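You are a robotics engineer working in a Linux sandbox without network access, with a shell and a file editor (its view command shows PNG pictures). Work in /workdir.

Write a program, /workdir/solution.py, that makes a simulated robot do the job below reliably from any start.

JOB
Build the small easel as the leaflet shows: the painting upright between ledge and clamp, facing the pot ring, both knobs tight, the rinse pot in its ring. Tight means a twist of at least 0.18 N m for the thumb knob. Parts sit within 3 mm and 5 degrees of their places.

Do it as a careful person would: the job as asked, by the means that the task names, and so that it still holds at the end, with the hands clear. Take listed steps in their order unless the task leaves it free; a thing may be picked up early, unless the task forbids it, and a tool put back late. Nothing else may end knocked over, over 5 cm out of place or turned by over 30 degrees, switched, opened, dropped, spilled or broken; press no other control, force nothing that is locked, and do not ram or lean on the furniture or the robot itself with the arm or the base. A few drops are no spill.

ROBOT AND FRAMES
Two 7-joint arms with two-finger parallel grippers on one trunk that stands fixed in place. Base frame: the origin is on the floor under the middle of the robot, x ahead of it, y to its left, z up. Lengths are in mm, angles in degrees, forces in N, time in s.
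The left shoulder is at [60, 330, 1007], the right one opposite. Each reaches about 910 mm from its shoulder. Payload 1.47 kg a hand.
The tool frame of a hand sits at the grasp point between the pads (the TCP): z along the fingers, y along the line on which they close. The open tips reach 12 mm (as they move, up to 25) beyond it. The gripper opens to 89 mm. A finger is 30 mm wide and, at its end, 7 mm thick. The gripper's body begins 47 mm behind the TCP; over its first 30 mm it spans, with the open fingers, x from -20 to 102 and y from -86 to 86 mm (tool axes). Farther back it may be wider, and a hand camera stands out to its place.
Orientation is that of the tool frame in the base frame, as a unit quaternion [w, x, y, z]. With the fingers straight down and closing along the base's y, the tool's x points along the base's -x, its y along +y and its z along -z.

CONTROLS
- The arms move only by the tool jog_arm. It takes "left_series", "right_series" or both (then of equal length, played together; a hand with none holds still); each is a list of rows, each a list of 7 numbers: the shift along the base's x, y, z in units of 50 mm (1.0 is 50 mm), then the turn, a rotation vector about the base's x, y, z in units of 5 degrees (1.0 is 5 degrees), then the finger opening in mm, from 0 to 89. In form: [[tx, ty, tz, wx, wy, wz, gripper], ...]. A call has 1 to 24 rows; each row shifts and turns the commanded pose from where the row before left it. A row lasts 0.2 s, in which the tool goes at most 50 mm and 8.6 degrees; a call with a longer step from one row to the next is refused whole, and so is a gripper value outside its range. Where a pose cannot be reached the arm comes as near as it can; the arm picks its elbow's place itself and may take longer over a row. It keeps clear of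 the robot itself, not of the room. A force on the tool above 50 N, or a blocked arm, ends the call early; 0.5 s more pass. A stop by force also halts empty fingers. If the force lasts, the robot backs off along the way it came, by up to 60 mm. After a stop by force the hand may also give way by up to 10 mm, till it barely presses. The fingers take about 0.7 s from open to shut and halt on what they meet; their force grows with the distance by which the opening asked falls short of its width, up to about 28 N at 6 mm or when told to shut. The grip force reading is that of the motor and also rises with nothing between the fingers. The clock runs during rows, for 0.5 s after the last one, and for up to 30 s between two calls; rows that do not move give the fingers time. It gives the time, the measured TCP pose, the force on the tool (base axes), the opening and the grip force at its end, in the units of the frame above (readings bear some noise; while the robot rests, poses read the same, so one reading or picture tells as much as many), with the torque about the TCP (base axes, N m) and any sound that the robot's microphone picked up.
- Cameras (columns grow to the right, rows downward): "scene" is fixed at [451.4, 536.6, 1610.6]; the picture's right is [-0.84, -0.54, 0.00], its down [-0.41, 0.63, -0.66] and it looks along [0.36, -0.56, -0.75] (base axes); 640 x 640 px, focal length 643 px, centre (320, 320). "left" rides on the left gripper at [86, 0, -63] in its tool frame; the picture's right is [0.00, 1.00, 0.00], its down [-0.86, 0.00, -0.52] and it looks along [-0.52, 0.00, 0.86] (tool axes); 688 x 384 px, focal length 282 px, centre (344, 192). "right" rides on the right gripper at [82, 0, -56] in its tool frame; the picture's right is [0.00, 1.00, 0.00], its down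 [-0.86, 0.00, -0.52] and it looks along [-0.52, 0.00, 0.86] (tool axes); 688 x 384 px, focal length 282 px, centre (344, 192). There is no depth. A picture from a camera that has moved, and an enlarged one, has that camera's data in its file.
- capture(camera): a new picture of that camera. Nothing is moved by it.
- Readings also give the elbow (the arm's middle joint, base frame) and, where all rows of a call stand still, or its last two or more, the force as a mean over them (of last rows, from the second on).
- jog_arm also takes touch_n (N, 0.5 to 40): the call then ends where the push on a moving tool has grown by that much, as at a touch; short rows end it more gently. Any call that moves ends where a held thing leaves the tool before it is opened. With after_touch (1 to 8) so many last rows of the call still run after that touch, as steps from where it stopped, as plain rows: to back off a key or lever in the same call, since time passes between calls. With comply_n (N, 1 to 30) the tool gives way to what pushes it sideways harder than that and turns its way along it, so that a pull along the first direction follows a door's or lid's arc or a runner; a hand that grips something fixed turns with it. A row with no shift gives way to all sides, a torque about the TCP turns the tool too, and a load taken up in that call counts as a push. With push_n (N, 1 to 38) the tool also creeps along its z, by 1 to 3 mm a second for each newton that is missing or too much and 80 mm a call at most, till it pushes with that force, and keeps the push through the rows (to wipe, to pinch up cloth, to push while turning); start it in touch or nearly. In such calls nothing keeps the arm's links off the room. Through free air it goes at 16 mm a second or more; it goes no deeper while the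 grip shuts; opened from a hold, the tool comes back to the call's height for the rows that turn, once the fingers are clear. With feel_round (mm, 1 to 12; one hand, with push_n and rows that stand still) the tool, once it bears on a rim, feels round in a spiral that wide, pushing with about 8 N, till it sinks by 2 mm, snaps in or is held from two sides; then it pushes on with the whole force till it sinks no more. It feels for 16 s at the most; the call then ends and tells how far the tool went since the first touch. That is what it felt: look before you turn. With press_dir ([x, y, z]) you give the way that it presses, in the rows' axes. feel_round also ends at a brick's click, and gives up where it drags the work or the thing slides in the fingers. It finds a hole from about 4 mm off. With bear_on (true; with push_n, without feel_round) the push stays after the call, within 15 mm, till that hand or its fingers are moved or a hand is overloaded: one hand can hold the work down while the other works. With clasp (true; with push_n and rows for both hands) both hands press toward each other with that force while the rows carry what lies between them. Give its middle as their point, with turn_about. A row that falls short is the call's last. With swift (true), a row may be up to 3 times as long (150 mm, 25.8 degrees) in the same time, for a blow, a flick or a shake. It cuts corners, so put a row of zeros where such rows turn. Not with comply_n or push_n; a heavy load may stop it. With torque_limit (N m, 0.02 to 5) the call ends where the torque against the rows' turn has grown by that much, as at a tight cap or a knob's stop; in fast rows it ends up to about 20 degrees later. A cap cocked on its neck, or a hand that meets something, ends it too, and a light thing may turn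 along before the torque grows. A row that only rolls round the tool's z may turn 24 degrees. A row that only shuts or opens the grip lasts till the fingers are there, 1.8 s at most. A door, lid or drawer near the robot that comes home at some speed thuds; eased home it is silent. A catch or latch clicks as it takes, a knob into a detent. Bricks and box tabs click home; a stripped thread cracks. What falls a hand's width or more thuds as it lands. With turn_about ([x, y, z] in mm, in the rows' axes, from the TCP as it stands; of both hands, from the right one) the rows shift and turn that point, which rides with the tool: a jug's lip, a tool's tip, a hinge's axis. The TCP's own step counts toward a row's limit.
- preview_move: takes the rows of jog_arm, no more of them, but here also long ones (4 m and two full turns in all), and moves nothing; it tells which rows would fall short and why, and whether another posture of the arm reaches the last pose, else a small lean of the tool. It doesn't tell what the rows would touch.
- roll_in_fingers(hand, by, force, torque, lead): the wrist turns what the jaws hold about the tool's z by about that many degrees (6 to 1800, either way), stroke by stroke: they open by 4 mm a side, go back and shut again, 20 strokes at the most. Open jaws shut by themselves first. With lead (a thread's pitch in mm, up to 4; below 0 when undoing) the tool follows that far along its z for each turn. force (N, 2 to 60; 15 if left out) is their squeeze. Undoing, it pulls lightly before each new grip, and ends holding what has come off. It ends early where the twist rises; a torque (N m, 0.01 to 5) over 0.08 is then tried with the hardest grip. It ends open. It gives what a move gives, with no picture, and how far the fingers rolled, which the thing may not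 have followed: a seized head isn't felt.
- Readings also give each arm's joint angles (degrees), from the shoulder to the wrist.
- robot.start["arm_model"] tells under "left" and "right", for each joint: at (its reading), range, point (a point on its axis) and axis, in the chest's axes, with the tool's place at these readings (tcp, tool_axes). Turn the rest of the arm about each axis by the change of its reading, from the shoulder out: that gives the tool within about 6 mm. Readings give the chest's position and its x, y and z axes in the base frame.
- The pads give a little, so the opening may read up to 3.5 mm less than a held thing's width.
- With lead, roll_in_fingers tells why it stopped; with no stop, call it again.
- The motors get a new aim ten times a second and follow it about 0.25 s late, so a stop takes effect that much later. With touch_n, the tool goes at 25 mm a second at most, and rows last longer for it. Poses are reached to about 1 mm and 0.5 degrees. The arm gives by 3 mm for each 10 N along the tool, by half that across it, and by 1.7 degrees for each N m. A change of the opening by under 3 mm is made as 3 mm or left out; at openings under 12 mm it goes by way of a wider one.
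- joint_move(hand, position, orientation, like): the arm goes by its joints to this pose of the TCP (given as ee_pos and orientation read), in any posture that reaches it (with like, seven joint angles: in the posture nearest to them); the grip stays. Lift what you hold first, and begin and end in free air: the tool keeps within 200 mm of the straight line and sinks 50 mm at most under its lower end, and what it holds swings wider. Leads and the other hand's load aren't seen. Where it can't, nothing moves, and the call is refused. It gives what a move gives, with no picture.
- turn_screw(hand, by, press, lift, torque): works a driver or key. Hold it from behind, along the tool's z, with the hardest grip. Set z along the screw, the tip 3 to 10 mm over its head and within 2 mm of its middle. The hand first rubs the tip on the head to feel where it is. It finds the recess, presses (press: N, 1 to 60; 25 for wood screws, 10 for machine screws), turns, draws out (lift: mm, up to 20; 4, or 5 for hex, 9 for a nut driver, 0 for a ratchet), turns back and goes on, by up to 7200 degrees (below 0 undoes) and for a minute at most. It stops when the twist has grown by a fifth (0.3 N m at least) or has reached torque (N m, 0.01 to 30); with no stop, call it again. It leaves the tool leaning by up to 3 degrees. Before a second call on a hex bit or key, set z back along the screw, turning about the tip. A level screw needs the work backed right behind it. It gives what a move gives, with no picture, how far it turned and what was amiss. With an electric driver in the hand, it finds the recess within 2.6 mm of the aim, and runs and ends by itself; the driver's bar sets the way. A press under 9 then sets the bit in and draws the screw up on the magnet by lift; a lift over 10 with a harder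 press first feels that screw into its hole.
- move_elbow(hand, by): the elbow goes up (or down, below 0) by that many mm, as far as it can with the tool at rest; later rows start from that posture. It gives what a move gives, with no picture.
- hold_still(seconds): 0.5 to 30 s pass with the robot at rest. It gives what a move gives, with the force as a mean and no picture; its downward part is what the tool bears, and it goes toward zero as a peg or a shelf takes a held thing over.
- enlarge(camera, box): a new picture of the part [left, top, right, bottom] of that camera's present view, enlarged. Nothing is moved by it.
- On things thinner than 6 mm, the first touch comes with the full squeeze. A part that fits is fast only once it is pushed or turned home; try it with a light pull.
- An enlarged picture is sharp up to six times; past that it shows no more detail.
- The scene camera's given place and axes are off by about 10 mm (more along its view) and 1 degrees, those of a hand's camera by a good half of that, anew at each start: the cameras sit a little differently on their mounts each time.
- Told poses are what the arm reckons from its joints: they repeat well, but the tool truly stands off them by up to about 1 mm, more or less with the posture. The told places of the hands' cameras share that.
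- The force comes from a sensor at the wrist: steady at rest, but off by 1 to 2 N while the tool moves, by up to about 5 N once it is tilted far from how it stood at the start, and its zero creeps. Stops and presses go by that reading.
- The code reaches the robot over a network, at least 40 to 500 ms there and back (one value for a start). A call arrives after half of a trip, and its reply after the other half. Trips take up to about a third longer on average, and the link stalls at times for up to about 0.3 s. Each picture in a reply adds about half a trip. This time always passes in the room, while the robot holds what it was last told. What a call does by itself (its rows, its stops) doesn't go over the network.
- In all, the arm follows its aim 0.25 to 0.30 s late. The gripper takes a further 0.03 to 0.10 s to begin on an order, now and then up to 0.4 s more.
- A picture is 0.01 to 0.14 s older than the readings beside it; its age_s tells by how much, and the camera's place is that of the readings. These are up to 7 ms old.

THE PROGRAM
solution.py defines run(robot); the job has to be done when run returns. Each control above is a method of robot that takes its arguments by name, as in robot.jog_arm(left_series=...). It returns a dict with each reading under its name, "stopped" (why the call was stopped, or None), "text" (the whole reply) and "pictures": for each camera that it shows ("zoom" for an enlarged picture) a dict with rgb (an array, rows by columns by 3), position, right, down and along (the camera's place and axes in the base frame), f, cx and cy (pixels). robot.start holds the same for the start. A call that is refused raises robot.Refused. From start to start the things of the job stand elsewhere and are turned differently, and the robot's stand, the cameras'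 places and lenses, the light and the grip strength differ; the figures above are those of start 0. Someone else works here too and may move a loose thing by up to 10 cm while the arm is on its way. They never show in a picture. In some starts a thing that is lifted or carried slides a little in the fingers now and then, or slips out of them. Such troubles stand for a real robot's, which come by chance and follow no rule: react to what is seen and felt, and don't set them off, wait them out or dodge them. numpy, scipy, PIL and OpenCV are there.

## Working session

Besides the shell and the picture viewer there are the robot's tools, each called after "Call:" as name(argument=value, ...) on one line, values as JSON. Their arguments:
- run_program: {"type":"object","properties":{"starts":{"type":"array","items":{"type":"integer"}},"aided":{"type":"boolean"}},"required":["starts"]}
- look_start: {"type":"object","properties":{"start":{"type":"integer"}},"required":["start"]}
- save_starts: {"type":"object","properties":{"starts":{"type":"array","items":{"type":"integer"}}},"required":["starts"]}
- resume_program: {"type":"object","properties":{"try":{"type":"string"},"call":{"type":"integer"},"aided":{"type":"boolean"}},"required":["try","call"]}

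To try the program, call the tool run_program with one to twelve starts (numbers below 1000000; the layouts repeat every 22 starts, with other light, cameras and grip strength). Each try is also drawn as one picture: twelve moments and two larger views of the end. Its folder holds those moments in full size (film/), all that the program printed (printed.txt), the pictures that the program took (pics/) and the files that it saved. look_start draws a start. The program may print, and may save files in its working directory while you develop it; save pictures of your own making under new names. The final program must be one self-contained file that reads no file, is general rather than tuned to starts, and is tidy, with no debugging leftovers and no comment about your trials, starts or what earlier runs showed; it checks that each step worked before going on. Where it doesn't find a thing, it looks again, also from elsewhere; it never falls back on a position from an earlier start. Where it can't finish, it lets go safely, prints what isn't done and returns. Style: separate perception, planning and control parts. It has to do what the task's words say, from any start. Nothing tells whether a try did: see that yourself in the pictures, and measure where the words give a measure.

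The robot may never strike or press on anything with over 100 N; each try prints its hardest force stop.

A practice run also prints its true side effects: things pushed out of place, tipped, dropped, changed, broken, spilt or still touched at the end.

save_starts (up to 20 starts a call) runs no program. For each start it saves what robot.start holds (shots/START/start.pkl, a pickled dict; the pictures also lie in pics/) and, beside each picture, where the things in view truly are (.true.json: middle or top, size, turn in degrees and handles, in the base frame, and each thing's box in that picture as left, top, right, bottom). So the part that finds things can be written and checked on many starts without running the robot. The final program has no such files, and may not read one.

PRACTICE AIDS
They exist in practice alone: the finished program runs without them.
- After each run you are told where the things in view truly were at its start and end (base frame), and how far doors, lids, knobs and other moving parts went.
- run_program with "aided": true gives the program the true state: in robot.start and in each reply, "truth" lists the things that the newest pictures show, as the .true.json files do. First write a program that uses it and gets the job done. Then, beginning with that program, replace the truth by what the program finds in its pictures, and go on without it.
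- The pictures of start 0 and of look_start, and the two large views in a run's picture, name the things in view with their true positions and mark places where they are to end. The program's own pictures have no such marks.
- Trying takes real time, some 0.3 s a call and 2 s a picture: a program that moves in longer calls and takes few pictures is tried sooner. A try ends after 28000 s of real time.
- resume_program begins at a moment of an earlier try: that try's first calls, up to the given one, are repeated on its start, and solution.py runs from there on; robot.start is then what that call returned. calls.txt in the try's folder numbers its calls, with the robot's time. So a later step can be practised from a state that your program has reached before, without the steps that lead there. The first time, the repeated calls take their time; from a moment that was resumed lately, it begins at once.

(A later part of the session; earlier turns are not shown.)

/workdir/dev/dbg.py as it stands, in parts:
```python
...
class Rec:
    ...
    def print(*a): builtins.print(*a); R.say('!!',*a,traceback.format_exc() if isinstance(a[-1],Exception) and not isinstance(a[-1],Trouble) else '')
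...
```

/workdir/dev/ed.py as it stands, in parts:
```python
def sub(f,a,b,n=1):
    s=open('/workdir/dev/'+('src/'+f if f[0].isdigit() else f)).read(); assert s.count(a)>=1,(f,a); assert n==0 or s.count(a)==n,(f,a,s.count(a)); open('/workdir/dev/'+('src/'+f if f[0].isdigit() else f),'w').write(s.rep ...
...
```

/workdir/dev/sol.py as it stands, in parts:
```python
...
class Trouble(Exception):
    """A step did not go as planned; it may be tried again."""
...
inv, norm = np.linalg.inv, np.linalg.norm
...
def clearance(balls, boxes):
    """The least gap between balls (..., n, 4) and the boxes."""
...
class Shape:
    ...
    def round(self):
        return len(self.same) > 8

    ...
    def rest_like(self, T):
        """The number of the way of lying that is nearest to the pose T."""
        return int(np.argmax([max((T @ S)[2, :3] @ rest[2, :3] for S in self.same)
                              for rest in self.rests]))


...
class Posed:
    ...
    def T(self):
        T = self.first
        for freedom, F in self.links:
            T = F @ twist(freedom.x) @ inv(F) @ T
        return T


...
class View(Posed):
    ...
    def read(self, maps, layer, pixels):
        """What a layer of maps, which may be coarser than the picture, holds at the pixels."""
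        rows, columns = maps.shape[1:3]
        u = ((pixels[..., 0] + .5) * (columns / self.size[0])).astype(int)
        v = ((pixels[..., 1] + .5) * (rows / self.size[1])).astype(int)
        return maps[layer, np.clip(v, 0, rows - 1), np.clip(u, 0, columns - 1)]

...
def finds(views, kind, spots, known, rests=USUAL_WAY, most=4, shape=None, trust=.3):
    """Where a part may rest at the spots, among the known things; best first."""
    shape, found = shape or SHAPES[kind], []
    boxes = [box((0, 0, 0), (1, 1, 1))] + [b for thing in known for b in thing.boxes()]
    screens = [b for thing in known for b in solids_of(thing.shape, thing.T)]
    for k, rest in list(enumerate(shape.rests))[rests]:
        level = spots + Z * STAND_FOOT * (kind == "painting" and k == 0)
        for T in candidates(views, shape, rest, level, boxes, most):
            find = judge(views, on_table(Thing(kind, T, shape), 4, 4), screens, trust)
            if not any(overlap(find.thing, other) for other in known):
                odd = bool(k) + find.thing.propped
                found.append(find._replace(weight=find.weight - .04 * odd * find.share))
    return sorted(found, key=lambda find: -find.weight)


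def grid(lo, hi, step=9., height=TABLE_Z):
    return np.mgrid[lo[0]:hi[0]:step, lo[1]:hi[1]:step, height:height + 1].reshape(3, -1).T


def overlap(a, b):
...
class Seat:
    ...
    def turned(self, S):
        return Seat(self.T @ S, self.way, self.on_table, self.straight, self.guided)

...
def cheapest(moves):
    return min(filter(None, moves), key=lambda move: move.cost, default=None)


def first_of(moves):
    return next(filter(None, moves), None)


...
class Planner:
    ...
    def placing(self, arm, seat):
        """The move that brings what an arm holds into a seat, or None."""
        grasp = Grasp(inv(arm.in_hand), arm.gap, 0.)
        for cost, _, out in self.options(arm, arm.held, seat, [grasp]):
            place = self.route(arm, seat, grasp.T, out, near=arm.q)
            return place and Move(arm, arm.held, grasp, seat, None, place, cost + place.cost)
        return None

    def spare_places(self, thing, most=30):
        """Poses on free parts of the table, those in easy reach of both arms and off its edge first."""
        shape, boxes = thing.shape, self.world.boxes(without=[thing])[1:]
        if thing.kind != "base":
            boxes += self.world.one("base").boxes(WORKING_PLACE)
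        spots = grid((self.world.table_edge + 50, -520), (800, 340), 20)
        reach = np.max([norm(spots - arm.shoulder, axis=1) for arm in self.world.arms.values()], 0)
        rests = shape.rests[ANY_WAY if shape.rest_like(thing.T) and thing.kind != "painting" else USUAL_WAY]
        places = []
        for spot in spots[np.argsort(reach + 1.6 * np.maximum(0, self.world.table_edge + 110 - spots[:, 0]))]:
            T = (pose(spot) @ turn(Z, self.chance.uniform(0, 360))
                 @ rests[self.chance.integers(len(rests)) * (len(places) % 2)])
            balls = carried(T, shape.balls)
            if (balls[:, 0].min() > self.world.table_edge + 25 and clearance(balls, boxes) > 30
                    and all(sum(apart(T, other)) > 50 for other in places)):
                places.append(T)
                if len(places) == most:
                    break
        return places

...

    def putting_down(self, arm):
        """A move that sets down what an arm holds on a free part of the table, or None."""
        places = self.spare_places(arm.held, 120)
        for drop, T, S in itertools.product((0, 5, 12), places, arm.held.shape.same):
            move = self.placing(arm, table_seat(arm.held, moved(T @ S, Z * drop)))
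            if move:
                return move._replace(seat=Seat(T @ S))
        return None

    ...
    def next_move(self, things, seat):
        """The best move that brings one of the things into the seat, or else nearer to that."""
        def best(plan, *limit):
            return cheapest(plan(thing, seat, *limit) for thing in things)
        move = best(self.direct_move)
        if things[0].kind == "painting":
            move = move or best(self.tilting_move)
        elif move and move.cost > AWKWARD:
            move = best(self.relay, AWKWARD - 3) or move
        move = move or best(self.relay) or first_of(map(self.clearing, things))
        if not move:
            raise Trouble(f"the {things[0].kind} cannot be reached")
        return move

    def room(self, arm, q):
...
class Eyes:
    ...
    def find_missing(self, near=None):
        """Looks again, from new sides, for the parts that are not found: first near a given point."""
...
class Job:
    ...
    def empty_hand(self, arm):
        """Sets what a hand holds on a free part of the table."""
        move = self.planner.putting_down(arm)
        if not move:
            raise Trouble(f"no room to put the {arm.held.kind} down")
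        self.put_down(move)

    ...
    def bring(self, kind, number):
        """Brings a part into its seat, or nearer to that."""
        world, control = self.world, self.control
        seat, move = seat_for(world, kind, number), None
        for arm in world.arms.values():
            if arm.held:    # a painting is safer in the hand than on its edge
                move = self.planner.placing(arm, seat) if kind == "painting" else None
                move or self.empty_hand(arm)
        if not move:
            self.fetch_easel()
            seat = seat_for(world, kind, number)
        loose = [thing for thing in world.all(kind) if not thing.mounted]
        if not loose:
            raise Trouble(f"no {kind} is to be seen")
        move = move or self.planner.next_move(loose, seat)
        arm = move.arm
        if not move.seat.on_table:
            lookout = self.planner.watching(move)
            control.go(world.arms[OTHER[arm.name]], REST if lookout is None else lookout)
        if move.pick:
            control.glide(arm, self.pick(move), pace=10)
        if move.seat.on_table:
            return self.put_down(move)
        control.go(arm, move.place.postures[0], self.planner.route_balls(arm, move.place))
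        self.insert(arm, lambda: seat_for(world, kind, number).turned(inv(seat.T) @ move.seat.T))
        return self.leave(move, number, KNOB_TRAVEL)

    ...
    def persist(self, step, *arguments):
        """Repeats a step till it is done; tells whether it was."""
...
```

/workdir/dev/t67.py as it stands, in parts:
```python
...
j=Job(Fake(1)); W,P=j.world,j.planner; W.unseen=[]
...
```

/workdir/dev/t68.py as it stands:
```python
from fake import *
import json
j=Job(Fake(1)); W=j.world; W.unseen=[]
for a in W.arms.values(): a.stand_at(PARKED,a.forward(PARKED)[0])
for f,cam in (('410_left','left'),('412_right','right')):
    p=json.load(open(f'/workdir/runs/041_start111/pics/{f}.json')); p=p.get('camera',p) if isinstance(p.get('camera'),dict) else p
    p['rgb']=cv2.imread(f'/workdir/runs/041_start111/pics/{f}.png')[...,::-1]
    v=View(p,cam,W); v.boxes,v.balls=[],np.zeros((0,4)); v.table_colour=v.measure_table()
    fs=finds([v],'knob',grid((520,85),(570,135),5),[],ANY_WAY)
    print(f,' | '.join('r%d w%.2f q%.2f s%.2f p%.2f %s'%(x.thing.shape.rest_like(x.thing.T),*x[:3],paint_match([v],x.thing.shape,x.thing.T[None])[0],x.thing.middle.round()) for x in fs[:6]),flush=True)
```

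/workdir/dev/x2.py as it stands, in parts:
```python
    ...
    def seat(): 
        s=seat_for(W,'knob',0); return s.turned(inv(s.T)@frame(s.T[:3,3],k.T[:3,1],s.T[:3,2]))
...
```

```bash
cd /workdir/dev; export OMP_NUM_THREADS=1 OPENBLAS_NUM_THREADS=1; PYTHONPATH=. python3 - <<'E'
from ed import *
sub('32_search.py','''                found.append(find._replace(weight=find.weight - .04 * odd * find.share))
    return sorted(found, key=lambda find: -find.weight)
''','''                found.append(find._replace(weight=find.weight - .04 * odd * find.share))
    if shape.round:     # it looks much the same any way up, and overturned it shows more edges
        upright = [find for find in found if not shape.rest_like(find.thing.T)]
        found = [find for find in found if find in upright or not any(
            norm(find.thing.middle - other.thing.middle) < 12 and other.quality > find.quality - .08
            for other in upright)]
    return sorted(found, key=lambda find: -find.weight)
''')
import glob
pf=[f.split('/')[-1] for f in glob.glob('src/4*.py') if 'def spare_places' in open(f).read()][0]
sub(pf,'def spare_places(self, thing, most=30):','def spare_places(self, thing, most=30, room=30):')
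sub(pf,'clearance(balls, boxes) > 30\n','clearance(balls, boxes) > room\n')
sub(pf,'def putting_down(self, arm):','def putting_down(self, arm, room=30):')
sub(pf,'self.spare_places(arm.held, 120)','self.spare_places(arm.held, 120, room)')
f='70_job.py'
sub(f,'''        move = self.planner.putting_down(arm)
''','''        move = first_of(self.planner.putting_down(arm, room) for room in (30, 15, 8, 8, 4))
''')
sub(f,'''            if arm.held:    # a painting is safer in the hand than on its edge
                move = self.planner.placing(arm, seat) if kind == "painting" else None
                move or self.empty_hand(arm)
''','''            if arm.held:    # a painting is safer in the hand than on its edge
                if arm.held.kind == kind and (kind == "painting" or not self.planner.putting_down(arm)):
                    move = cheapest(self.planner.placing(arm, seat.turned(S)) for S in arm.held.shape.same)
                move or self.empty_hand(arm)
''')
sub(f,'''        move = move or self.planner.next_move(loose, seat)
''','''        move = move or self.planner.next_move(loose, seat)
        if not move:
            for thing in loose:
                if thing.shape.rest_like(thing.T):      # it may not lie as it seemed to
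                    world.things.remove(thing)
                    self.eyes.find_missing(thing.middle)
            raise Trouble(f"the {kind} cannot be reached")
''')
sub(pf,'''        move = move or best(self.relay) or first_of(map(self.clearing, things))
        if not move:
            raise Trouble(f"the {things[0].kind} cannot be reached")
        return move
''','''        return move or best(self.relay) or first_of(map(self.clearing, things))
''')
sub(pf,'into the seat, or else nearer to that."""','into the seat, or nearer to that; or None."""')
E
./build.sh; grep -n "next_move\|putting_down" sol.py; awk 'length>110{print FNR": "length}' sol.py
cat >> t67.py <<'E'
    print([bool(P.putting_down(a,r)) for r in (15,8,8,4)],'%.1fs'%(time.time()-t0))
    class E0:
        base_lost=False
        def inspect(s,t): return []
        def __getattr__(s,k): return lambda *a,**kw: True
    f=j.control.robot; f.w.arms[a.name].q=a.q; f.width[a.name]=16; f.gap[a.name]=0; j.control.asked_gap[a.name]=0; a.held_gap=16; j.eyes=E0(); j.work_down=lambda *a:None; j.easel_spot=np.array([605,-110,769.])
    co,rel=j.control.close_on,j.control.release
    def close_on(arm,thing,grasp): f.width[arm.name]=grasp.width; return co(arm,thing,grasp)
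    def release(arm,gap): f.width[arm.name]=0; return rel(arm,gap)
    j.control.close_on,j.control.release=close_on,release
    for k in (0,1): print('mount',k,j.persist(j.mount,'mast',k),b.T[:2,3].round(),'%.1fs'%(time.time()-t0),flush=True)
E
(timeout 30 python3 t67.py mast > /tmp/mast.txt 2>&1 &); timeout 25 python3 t68.py; timeout 25 python3 f2.py 3 | cut -c1-200; cat /tmp/mast.txt
```

```text
2799 ../solution.py
1637:    def putting_down(self, arm, room=30):
1694:    def next_move(self, things, seat):
2432:        move = first_of(self.planner.putting_down(arm, room) for room in (30, 15, 8, 8, 4))
2601:                if arm.held.kind == kind and (kind == "painting" or not self.planner.putting_down(arm)):
2610:        move = move or self.planner.next_move(loose, seat)
410_left r0 w0.14 q0.57 s0.52 p0.85 [535. 107. 749.] | r0 w0.06 q0.41 s0.54 p0.85 [533. 105. 749.] | r0 w-0.05 q0.21 s0.54 p0.77 [538.  98. 749.] | r0 w-0.13 q0.06 s0.54 p0.14 [569. 103. 749.] | r1 w-0.18 q0.11 s0.80 p0.51 [552.  88. 749.]
412_right r0 w0.22 q0.77 s0.48 p0.92 [547. 116. 749.] | r0 w0.21 q0.76 s0.46 p0.92 [547. 116. 749.] | r0 w0.10 q0.50 s0.51 p0.90 [525.  69. 749.] | r1 w-0.01 q0.32 s0.77 p0.78 [536.  93. 749.] | r0 w-0.02 q0.26 s0.52 p0.90 [555.  80. 749.]
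left places 0 0.2s
down None 0.3s
placing [True, False, False, True]
[False, True, True, True] 1.0s
mount 0 True [ 658. -141.] 1.5s
mount 1 True [605. -68.] 4.9s
```

```bash
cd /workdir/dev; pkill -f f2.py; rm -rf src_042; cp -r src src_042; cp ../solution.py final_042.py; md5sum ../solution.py
```

```text
047558f343a5c908d766a88f71298761  ../solution.py
```

Call:
run_program(starts=[119,120,121,122,123,124])

```text
start 119: the program ran to its end; ended at 932 s after 433 calls; force stops 0; side effects: none; picture: runs/042_start119/film.png
truly, at the start (base frame, mm): easel base middle [651.0, -95.0, 769.0], turned -72.0 degrees; easel mast middle [686.0, 75.0, 748.0], turned -90.0 degrees; spacer block middle [539.0, 181.0, 753.0], turned -111.0 degrees; easel mast middle [642.0, -272.0, 748.0], turned -91.0 degrees; spacer block middle [547.0, 309.0, 753.0], turned -124.0 degrees; canvas ledge middle [694.0, 142.0, 750.0], turned -8.0 degrees; balloon painting middle [825.0, -412.0, 813.0], turned -126.0 degrees; canvas clamp middle [644.0, -352.0, 750.0], turned -9.0 degrees; head rail middle [642.0, -458.0, 747.0], turned 15.0 degrees; rinse pot middle [741.0, 249.0, 765.0], turned -75.0 degrees; thumb knob middle [666.0, 233.0, 749.0], turned -101.0 degrees; thumb knob middle [665.0, 319.0, 749.0], turned -100.0 degrees
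truly, at the end (base frame, mm): easel base middle [606.0, -99.0, 769.0], turned 25.0 degrees; easel mast middle [638.0, -38.0, 889.0], turned -65.0 degrees; spacer block middle [545.0, -99.0, 807.0], turned -155.0 degrees; easel mast middle [538.0, -84.0, 889.0], turned 25.0 degrees; spacer block middle [645.0, -52.0, 807.0], turned -65.0 degrees; canvas ledge middle [596.0, -78.0, 832.0], turned 25.0 degrees; balloon painting middle [595.0, -74.0, 901.0], turned 25.0 degrees; canvas clamp middle [584.0, -54.0, 966.0], turned 25.0 degrees; head rail middle [578.0, -41.0, 1002.0], turned 25.0 degrees; rinse pot middle [694.0, -120.0, 781.0], turned -2.0 degrees; thumb knob middle [627.0, -15.0, 1017.0], turned -119.0 degrees; thumb knob middle [528.0, -62.0, 1017.0], turned 175.0 degrees; canvas stand middle [821.0, -409.0, 760.0], turned -125.0 degrees
The easel is built.

start 120: the program ran to its end; ended at 1007 s after 478 calls; force stops 0; side effects: none; picture: runs/042_start120/film.png
truly, at the start (base frame, mm): easel base middle [660.0, -86.0, 769.0], turned -92.0 degrees; easel mast middle [669.0, 81.0, 748.0], turned -88.0 degrees; spacer block middle [565.0, 152.0, 753.0], turned -112.0 degrees; easel mast middle [633.0, -255.0, 748.0], turned -96.0 degrees; spacer block middle [594.0, 323.0, 753.0], turned -100.0 degrees; canvas ledge middle [792.0, 147.0, 750.0], turned 5.0 degrees; balloon painting middle [830.0, -393.0, 813.0], turned -61.0 degrees; canvas clamp middle [653.0, -347.0, 750.0], turned -12.0 degrees; head rail middle [613.0, -460.0, 747.0], turned -28.0 degrees; rinse pot middle [758.0, 246.0, 765.0], turned -62.0 degrees; thumb knob middle [642.0, 222.0, 749.0], turned -77.0 degrees; thumb knob middle [726.0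, 330.0, 749.0], turned -110.0 degrees
truly, at the end (base frame, mm): easel base middle [605.0, -88.0, 769.0], turned 20.0 degrees; easel mast middle [539.0, -67.0, 889.0], turned 20.0 degrees; spacer block middle [648.0, -44.0, 807.0], turned -70.0 degrees; easel mast middle [642.0, -29.0, 889.0], turned 20.0 degrees; spacer block middle [544.0, -82.0, 807.0], turned -160.0 degrees; canvas ledge middle [597.0, -66.0, 832.0], turned 20.0 degrees; balloon painting middle [597.0, -61.0, 901.0], turned 20.0 degrees; canvas clamp middle [588.0, -40.0, 966.0], turned 20.0 degrees; head rail middle [583.0, -27.0, 1002.0], turned 20.0 degrees; rinse pot middle [690.0, -116.0, 781.0], turned 57.0 degrees; thumb knob middle [633.0, -6.0, 1017.0], turned -94.0 degrees; thumb knob middle [531.0, -43.0, 1017.0], turned 164.0 degrees; canvas stand middle [830.0, -393.0, 760.0], turned -61.0 degrees
Trouble: the pot slipped out of the right hand
The easel is built.

start 121: the program ran to its end; ended at 976 s after 464 calls; force stops 0; side effects: none; picture: runs/042_start121/film.png
truly, at the start (base frame, mm): easel base middle [729.0, -106.0, 769.0], turned -74.0 degrees; easel mast middle [733.0, 67.0, 748.0], turned -93.0 degrees; spacer block middle [527.0, 139.0, 753.0], turned -105.0 degrees; easel mast middle [671.0, -280.0, 748.0], turned -92.0 degrees; spacer block middle [617.0, 229.0, 753.0], turned -72.0 degrees; canvas ledge middle [754.0, 148.0, 750.0], turned -5.0 degrees; balloon painting middle [907.0, -341.0, 813.0], turned -129.0 degrees; canvas clamp middle [587.0, -343.0, 750.0], turned 5.0 degrees; head rail middle [745.0, -476.0, 747.0], turned -27.0 degrees; rinse pot middle [733.0, 286.0, 765.0], turned -104.0 degrees; thumb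 knob middle [675.0, 220.0, 749.0], turned -83.0 degrees; thumb knob middle [647.0, 304.0, 749.0], turned -119.0 degrees
truly, at the end (base frame, mm): easel base middle [605.0, -86.0, 769.0], turned 25.0 degrees; easel mast middle [538.0, -71.0, 889.0], turned -66.0 degrees; spacer block middle [644.0, -39.0, 807.0], turned -65.0 degrees; easel mast middle [637.0, -25.0, 889.0], turned 25.0 degrees; spacer block middle [545.0, -86.0, 807.0], turned -155.0 degrees; canvas ledge middle [596.0, -65.0, 832.0], turned 25.0 degrees; balloon painting middle [594.0, -62.0, 901.0], turned 25.0 degrees; canvas clamp middle [585.0, -41.0, 967.0], turned 25.0 degrees; head rail middle [579.0, -28.0, 1002.0], turned 25.0 degrees; rinse pot middle [693.0, -107.0, 781.0], turned -25.0 degrees; thumb knob middle [528.0, -49.0, 1017.0], turned -170.0 degrees; thumb knob middle [627.0, -3.0, 1017.0], turned 153.0 degrees
The easel is built.

start 122: the program ran to its end; ended at 958 s after 457 calls; force stops 0; side effects: none; picture: runs/042_start122/film.png
truly, at the start (base frame, mm): easel base middle [716.0, -80.0, 769.0], turned -92.0 degrees; easel mast middle [703.0, 79.0, 748.0], turned -89.0 degrees; spacer block middle [525.0, 189.0, 753.0], turned -103.0 degrees; easel mast middle [660.0, -271.0, 748.0], turned -92.0 degrees; spacer block middle [572.0, 276.0, 753.0], turned -72.0 degrees; canvas ledge middle [747.0, 145.0, 750.0], turned 3.0 degrees; balloon painting middle [832.0, -435.0, 813.0], turned -63.0 degrees; canvas clamp middle [629.0, -348.0, 750.0], turned 0.0 degrees; head rail middle [618.0, -465.0, 747.0], turned 26.0 degrees; rinse pot middle [773.0, 286.0, 765.0], turned -111.0 degrees; thumb knob middle [601.0, 144.0, 749.0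], turned -100.0 degrees; thumb knob middle [642.0, 236.0, 749.0], turned -56.0 degrees
truly, at the end (base frame, mm): easel base middle [605.0, -86.0, 769.0], turned 25.0 degrees; easel mast middle [637.0, -25.0, 889.0], turned -65.0 degrees; spacer block middle [544.0, -86.0, 807.0], turned -155.0 degrees; easel mast middle [537.0, -72.0, 889.0], turned 24.0 degrees; spacer block middle [644.0, -39.0, 807.0], turned -65.0 degrees; canvas ledge middle [595.0, -66.0, 832.0], turned 25.0 degrees; balloon painting middle [593.0, -62.0, 901.0], turned 25.0 degrees; canvas clamp middle [584.0, -42.0, 967.0], turned 25.0 degrees; head rail middle [577.0, -29.0, 1002.0], turned 25.0 degrees; rinse pot middle [692.0, -107.0, 781.0], turned -26.0 degrees; thumb knob middle [527.0, -50.0, 1017.0], turned -160.0 degrees; thumb knob middle [626.0, -3.0, 1017.0], turned -68.0 degrees; canvas stand middle [832.0, -435.0, 760.0], turned -63.0 degrees
The easel is built.

start 123: the program ran to its end; ended at 1150 s after 467 calls; force stops 0; side effects: none; picture: runs/042_start123/film.png
truly, at the start (base frame, mm): easel base middle [650.0, -84.0, 769.0], turned -81.0 degrees; easel mast middle [686.0, 75.0, 748.0], turned -90.0 degrees; spacer block middle [590.0, 223.0, 753.0], turned -78.0 degrees; easel mast middle [687.0, -245.0, 748.0], turned -91.0 degrees; spacer block middle [538.0, 240.0, 753.0], turned -107.0 degrees; canvas ledge middle [640.0, 145.0, 750.0], turned -8.0 degrees; balloon painting middle [866.0, -461.0, 813.0], turned -59.0 degrees; canvas clamp middle [648.0, -337.0, 750.0], turned -6.0 degrees; head rail middle [600.0, -464.0, 747.0], turned 1.0 degrees; rinse pot middle [761.0, 246.0, 765.0], turned -128.0 degrees;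 thumb knob middle [650.0, 233.0, 749.0], turned -91.0 degrees; thumb knob middle [801.0, 150.0, 749.0], turned -104.0 degrees
truly, at the end (base frame, mm): easel base middle [605.0, -91.0, 769.0], turned 20.0 degrees; easel mast middle [540.0, -71.0, 889.0], turned -162.0 degrees; spacer block middle [544.0, -85.0, 807.0], turned -70.0 degrees; easel mast middle [643.0, -34.0, 889.0], turned 19.0 degrees; spacer block middle [648.0, -48.0, 807.0], turned 20.0 degrees; canvas ledge middle [597.0, -70.0, 832.0], turned 20.0 degrees; balloon painting middle [597.0, -66.0, 901.0], turned 20.0 degrees; canvas clamp middle [588.0, -46.0, 967.0], turned 20.0 degrees; head rail middle [584.0, -32.0, 1002.0], turned 20.0 degrees; rinse pot middle [690.0, -121.0, 781.0], turned -43.0 degrees; thumb knob middle [635.0, -11.0, 1018.0], turned -165.0 degrees; thumb knob middle [532.0, -49.0, 1018.0], turned 149.0 degrees
The easel is built.

start 124: the program ran to its end; ended at 1152 s after 469 calls; force stops 0; side effects: none; picture: runs/042_start124/film.png
truly, at the start (base frame, mm): easel base middle [736.0, -107.0, 769.0], turned -94.0 degrees; easel mast middle [720.0, 59.0, 748.0], turned -92.0 degrees; spacer block middle [554.0, 221.0, 753.0], turned -106.0 degrees; easel mast middle [655.0, -273.0, 748.0], turned -90.0 degrees; spacer block middle [593.0, 333.0, 753.0], turned -116.0 degrees; canvas ledge middle [657.0, 127.0, 750.0], turned -1.0 degrees; balloon painting middle [888.0, -336.0, 813.0], turned -103.0 degrees; canvas clamp middle [630.0, -342.0, 750.0], turned 0.0 degrees; head rail middle [645.0, -447.0, 747.0], turned 32.0 degrees; rinse pot middle [758.0, 249.0, 765.0], turned -64.0 degrees; thumb knob middle [648.0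, 203.0, 749.0], turned -98.0 degrees; thumb knob middle [649.0, 269.0, 749.0], turned -71.0 degrees
truly, at the end (base frame, mm): easel base middle [605.0, -99.0, 769.0], turned 24.0 degrees; easel mast middle [537.0, -83.0, 889.0], turned 24.0 degrees; spacer block middle [544.0, -98.0, 807.0], turned -65.0 degrees; easel mast middle [637.0, -38.0, 889.0], turned 24.0 degrees; spacer block middle [644.0, -53.0, 807.0], turned -66.0 degrees; canvas ledge middle [595.0, -78.0, 832.0], turned 24.0 degrees; balloon painting middle [593.0, -74.0, 901.0], turned 24.0 degrees; canvas clamp middle [584.0, -53.0, 966.0], turned 24.0 degrees; head rail middle [578.0, -40.0, 1001.0], turned 24.0 degrees; rinse pot middle [691.0, -121.0, 781.0], turned 103.0 degrees; thumb knob middle [527.0, -60.0, 1017.0], turned -109.0 degrees; thumb knob middle [627.0, -15.0, 1017.0], turned -165.0 degrees
The easel is built.
```

```bash
cd /workdir/dev; cat > /tmp/e.txt <<'E'
113:605 -106 769 25;637 -44 889 -65;544 -105 807 -155;537 -91 889 24;644 -59 807 -65;595 -85 832 25;592 -81 901 25;583 -61 966 25;577 -48 1002 25;692 -126 781 16;527 -68 1017 -168;626 -22 1017 -90
114:604 -105 769 20;539 -84 889 19;648 -62 807 -70;642 -47 889 20;544 -99 807 -70;597 -83 832 20;596 -80 901 20;587 -59 967 20;583 -45 1002 20;690 -133 781 -7;634 -24 1017 -168;530 -62 1017 -179
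115:605 -92 769 30;632 -29 889 -60;640 -42 807 -60;536 -83 889 29;544 -97 807 -150;593 -72 832 30;591 -69 901 30;580 -49 966 30;573 -37 1002 30;694 -106 781 27;524 -62 1017 -179;620 -7 1017 -167
116:604 -92 769 25;537 -77 889 -156;644 -45 807 -65;637 -31 889 24;543 -92 807 -64;595 -71 832 25;593 -68 901 25;583 -48 967 25;577 -35 1002 25;692 -113 781 -14;626 -9 1017 -119;527 -55 1017 44
117:604 -86 769 20;538 -65 889 -160;544 -80 807 -70;642 -27 889 20;647 -42 807 -70;597 -64 832 20;596 -60 901 20;586 -39 966 20;582 -26 1002 21;690 -114 781 -8;529 -42 1017 -116;633 -4 1017 -79
118:605 -91 769 25;637 -30 889 -66;544 -91 807 -65;538 -76 889 24;644 -44 807 -66;596 -70 832 25;593 -67 901 25;584 -46 966 25;578 -33 1002 25;693 -112 781 -2;527 -54 1017 -151;627 -8 1017 -177
119:606 -99 769 25;638 -38 889 -65;545 -99 807 -155;538 -84 889 25;645 -52 807 -65;596 -78 832 25;595 -74 901 25;584 -54 966 25;578 -41 1002 25;694 -120 781 -2;627 -15 1017 -119;528 -62 1017 175
120:605 -88 769 20;539 -67 889 20;648 -44 807 -70;642 -29 889 20;544 -82 807 -160;597 -66 832 20;597 -61 901 20;588 -40 966 20;583 -27 1002 20;690 -116 781 57;633 -6 1017 -94;531 -43 1017 164
121:605 -86 769 25;538 -71 889 -66;644 -39 807 -65;637 -25 889 25;545 -86 807 -155;596 -65 832 25;594 -62 901 25;585 -41 967 25;579 -28 1002 25;693 -107 781 -25;528 -49 1017 -170;627 -3 1017 153
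122:605 -86 769 25;637 -25 889 -65;544 -86 807 -155;537 -72 889 24;644 -39 807 -65;595 -66 832 25;593 -62 901 25;584 -42 967 25;577 -29 1002 25;692 -107 781 -26;527 -50 1017 -160;626 -3 1017 -68
123:605 -91 769 20;540 -71 889 -162;544 -85 807 -70;643 -34 889 19;648 -48 807 20;597 -70 832 20;597 -66 901 20;588 -46 967 20;584 -32 1002 20;690 -121 781 -43;635 -11 1018 -165;532 -49 1018 149
124:605 -99 769 24;537 -83 889 24;544 -98 807 -65;637 -38 889 24;644 -53 807 -66;595 -78 832 24;593 -74 901 24;584 -53 966 24;578 -40 1001 24;691 -121 781 103;527 -60 1017 -109;627 -15 1017 -165
E
python3 chk.py /tmp/e.txt | cut -c1-70; python3 -c "
import cv2,numpy as np
r=['041_start%d'%n for n in (115,116,117,118)]+['042_start%d'%n for n in range(119,125)]
a=[cv2.resize(cv2.imread('/workdir/runs/%s/film.png'%x)[600:1000,120:520],(400,400)) for x in r]
cv2.imwrite('/tmp/a.png',np.vstack([np.hstack(a[:5]),np.hstack(a[5:])]))"
```

```text
113 worst painting [-1.1  2.7  0.2] 2.9 mm | worst turn 1 | ma0.9 sp1.
114 worst pot [1.5 0.6 0. ] 1.7 mm | worst turn 1 | ma0.9 sp0.9 ma0.4 
115 worst painting [-0.7  1.4  0.2] 1.6 mm | worst turn 1 | ma0.5 sp0.
116 worst knob [ 0.7 -0.5 -1.1] 1.4 mm | worst turn 1 | ma0.6 sp1.1 ma
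117 worst painting [1.4 1.7 0.2] 2.2 mm | worst turn 1 | ma0.9 sp0.9 m
118 worst painting [-0.7  1.3  0.2] 1.5 mm | worst turn 1 | ma0.3 sp0.
119 worst painting [0.7 1.8 0.2] 2.0 mm | worst turn 0 | ma0.1 sp0.3 m
120 worst painting [1.7 2.6 0.2] 3.1 mm | worst turn 0 | ma0.8 sp1.0 m
121 worst knob [ 0.6 -0.5 -1.1] 1.4 mm | worst turn 1 | ma0.5 sp0.5 ma
122 worst painting [-0.5  1.3  0.2] 1.5 mm | worst turn 1 | ma0.2 sp0.
123 worst knob [ 0.3 -2.4 -0.1] 2.4 mm | worst turn 2 | ma1.0 sp0.6 ma
124 worst painting [-0.6  2.2  0.2] 2.3 mm | worst turn 1 | ma1.2 sp0.
```

View /tmp/a.png

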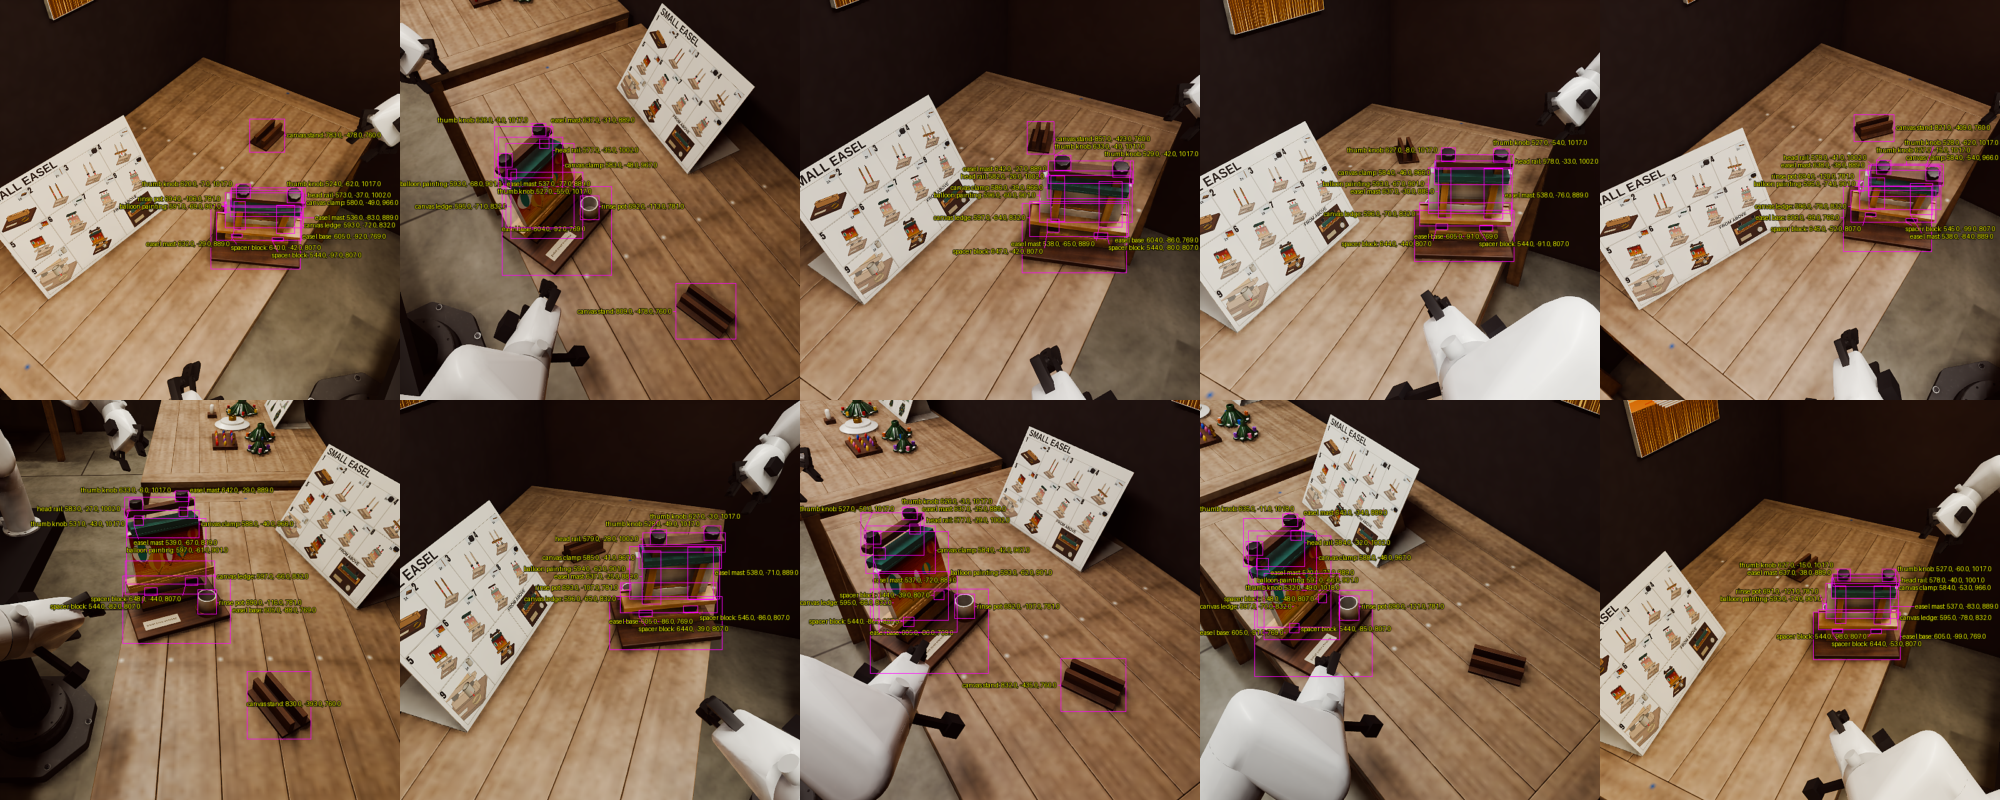

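Call:
run_program(starts=[133,134])

```text
start 133: the program ran to its end; ended at 1077 s after 511 calls; force stops 0; side effects: none; picture: runs/043_start133/film.png
truly, at the start (base frame, mm): easel base middle [655.0, -98.0, 769.0], turned -89.0 degrees; easel mast middle [685.0, 58.0, 748.0], turned -92.0 degrees; spacer block middle [596.0, 206.0, 753.0], turned -72.0 degrees; easel mast middle [748.0, -259.0, 748.0], turned -88.0 degrees; spacer block middle [651.0, 308.0, 753.0], turned -78.0 degrees; canvas ledge middle [756.0, 143.0, 750.0], turned 9.0 degrees; balloon painting middle [818.0, -434.0, 813.0], turned -100.0 degrees; canvas clamp middle [663.0, -362.0, 750.0], turned 9.0 degrees; head rail middle [662.0, -456.0, 747.0], turned -18.0 degrees; rinse pot middle [731.0, 254.0, 765.0], turned -86.0 degrees; thumb knob middle [568.0, 134.0, 749.0], turned -87.0 degrees; thumb knob middle [797.0, 255.0, 749.0], turned -56.0 degrees
truly, at the end (base frame, mm): easel base middle [604.0, -117.0, 769.0], turned 30.0 degrees; easel mast middle [631.0, -53.0, 889.0], turned -60.0 degrees; spacer block middle [543.0, -122.0, 807.0], turned -150.0 degrees; easel mast middle [536.0, -107.0, 889.0], turned 30.0 degrees; spacer block middle [639.0, -67.0, 807.0], turned -61.0 degrees; canvas ledge middle [593.0, -97.0, 832.0], turned 30.0 degrees; balloon painting middle [591.0, -93.0, 901.0], turned 30.0 degrees; canvas clamp middle [579.0, -73.0, 966.0], turned 30.0 degrees; head rail middle [572.0, -61.0, 1001.0], turned 30.0 degrees; rinse pot middle [693.0, -130.0, 781.0], turned -18.0 degrees; thumb knob middle [618.0, -32.0, 1017.0], turned -83.0 degrees; thumb knob middle [524.0, -86.0, 1017.0], turned -147.0 degrees; canvas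 stand middle [813.0, -433.0, 760.0], turned -100.0 degrees
Trouble: the mast slipped out of the left hand
Trouble: the mast slipped out of the right hand
The easel is built.

start 134: the program ran to its end; ended at 1040 s after 421 calls; force stops 0; side effects: none; picture: runs/043_start134/film.png
truly, at the start (base frame, mm): easel base middle [684.0, -106.0, 769.0], turned -78.0 degrees; easel mast middle [684.0, 71.0, 748.0], turned -98.0 degrees; spacer block middle [527.0, 168.0, 753.0], turned -111.0 degrees; easel mast middle [770.0, -277.0, 748.0], turned -90.0 degrees; spacer block middle [571.0, 307.0, 753.0], turned -101.0 degrees; canvas ledge middle [699.0, 148.0, 750.0], turned -3.0 degrees; balloon painting middle [837.0, -478.0, 813.0], turned -125.0 degrees; canvas clamp middle [638.0, -347.0, 750.0], turned 11.0 degrees; head rail middle [638.0, -471.0, 747.0], turned -21.0 degrees; rinse pot middle [762.0, 235.0, 765.0], turned -117.0 degrees; thumb knob middle [650.0, 217.0, 749.0], turned -93.0 degrees; thumb knob middle [654.0, 306.0, 749.0], turned -55.0 degrees
truly, at the end (base frame, mm): easel base middle [604.0, -106.0, 769.0], turned 30.0 degrees; easel mast middle [631.0, -42.0, 889.0], turned -60.0 degrees; spacer block middle [543.0, -111.0, 807.0], turned -150.0 degrees; easel mast middle [536.0, -97.0, 889.0], turned 30.0 degrees; spacer block middle [639.0, -56.0, 807.0], turned -60.0 degrees; canvas ledge middle [592.0, -86.0, 832.0], turned 30.0 degrees; balloon painting middle [590.0, -82.0, 901.0], turned 30.0 degrees; canvas clamp middle [579.0, -62.0, 966.0], turned 30.0 degrees; head rail middle [572.0, -51.0, 1002.0], turned 31.0 degrees; rinse pot middle [693.0, -119.0, 781.0], turned -107.0 degrees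; thumb knob middle [523.0, -75.0, 1017.0], turned -170.0 degrees; thumb knob middle [618.0, -20.0, 1017.0], turned -134.0 degrees; canvas stand middle [830.0, -474.0, 760.0], turned -125.0 degrees
The easel is built.
```

```bash
md5sum /workdir/solution.py
```

```text
047558f343a5c908d766a88f71298761  /workdir/solution.py
```

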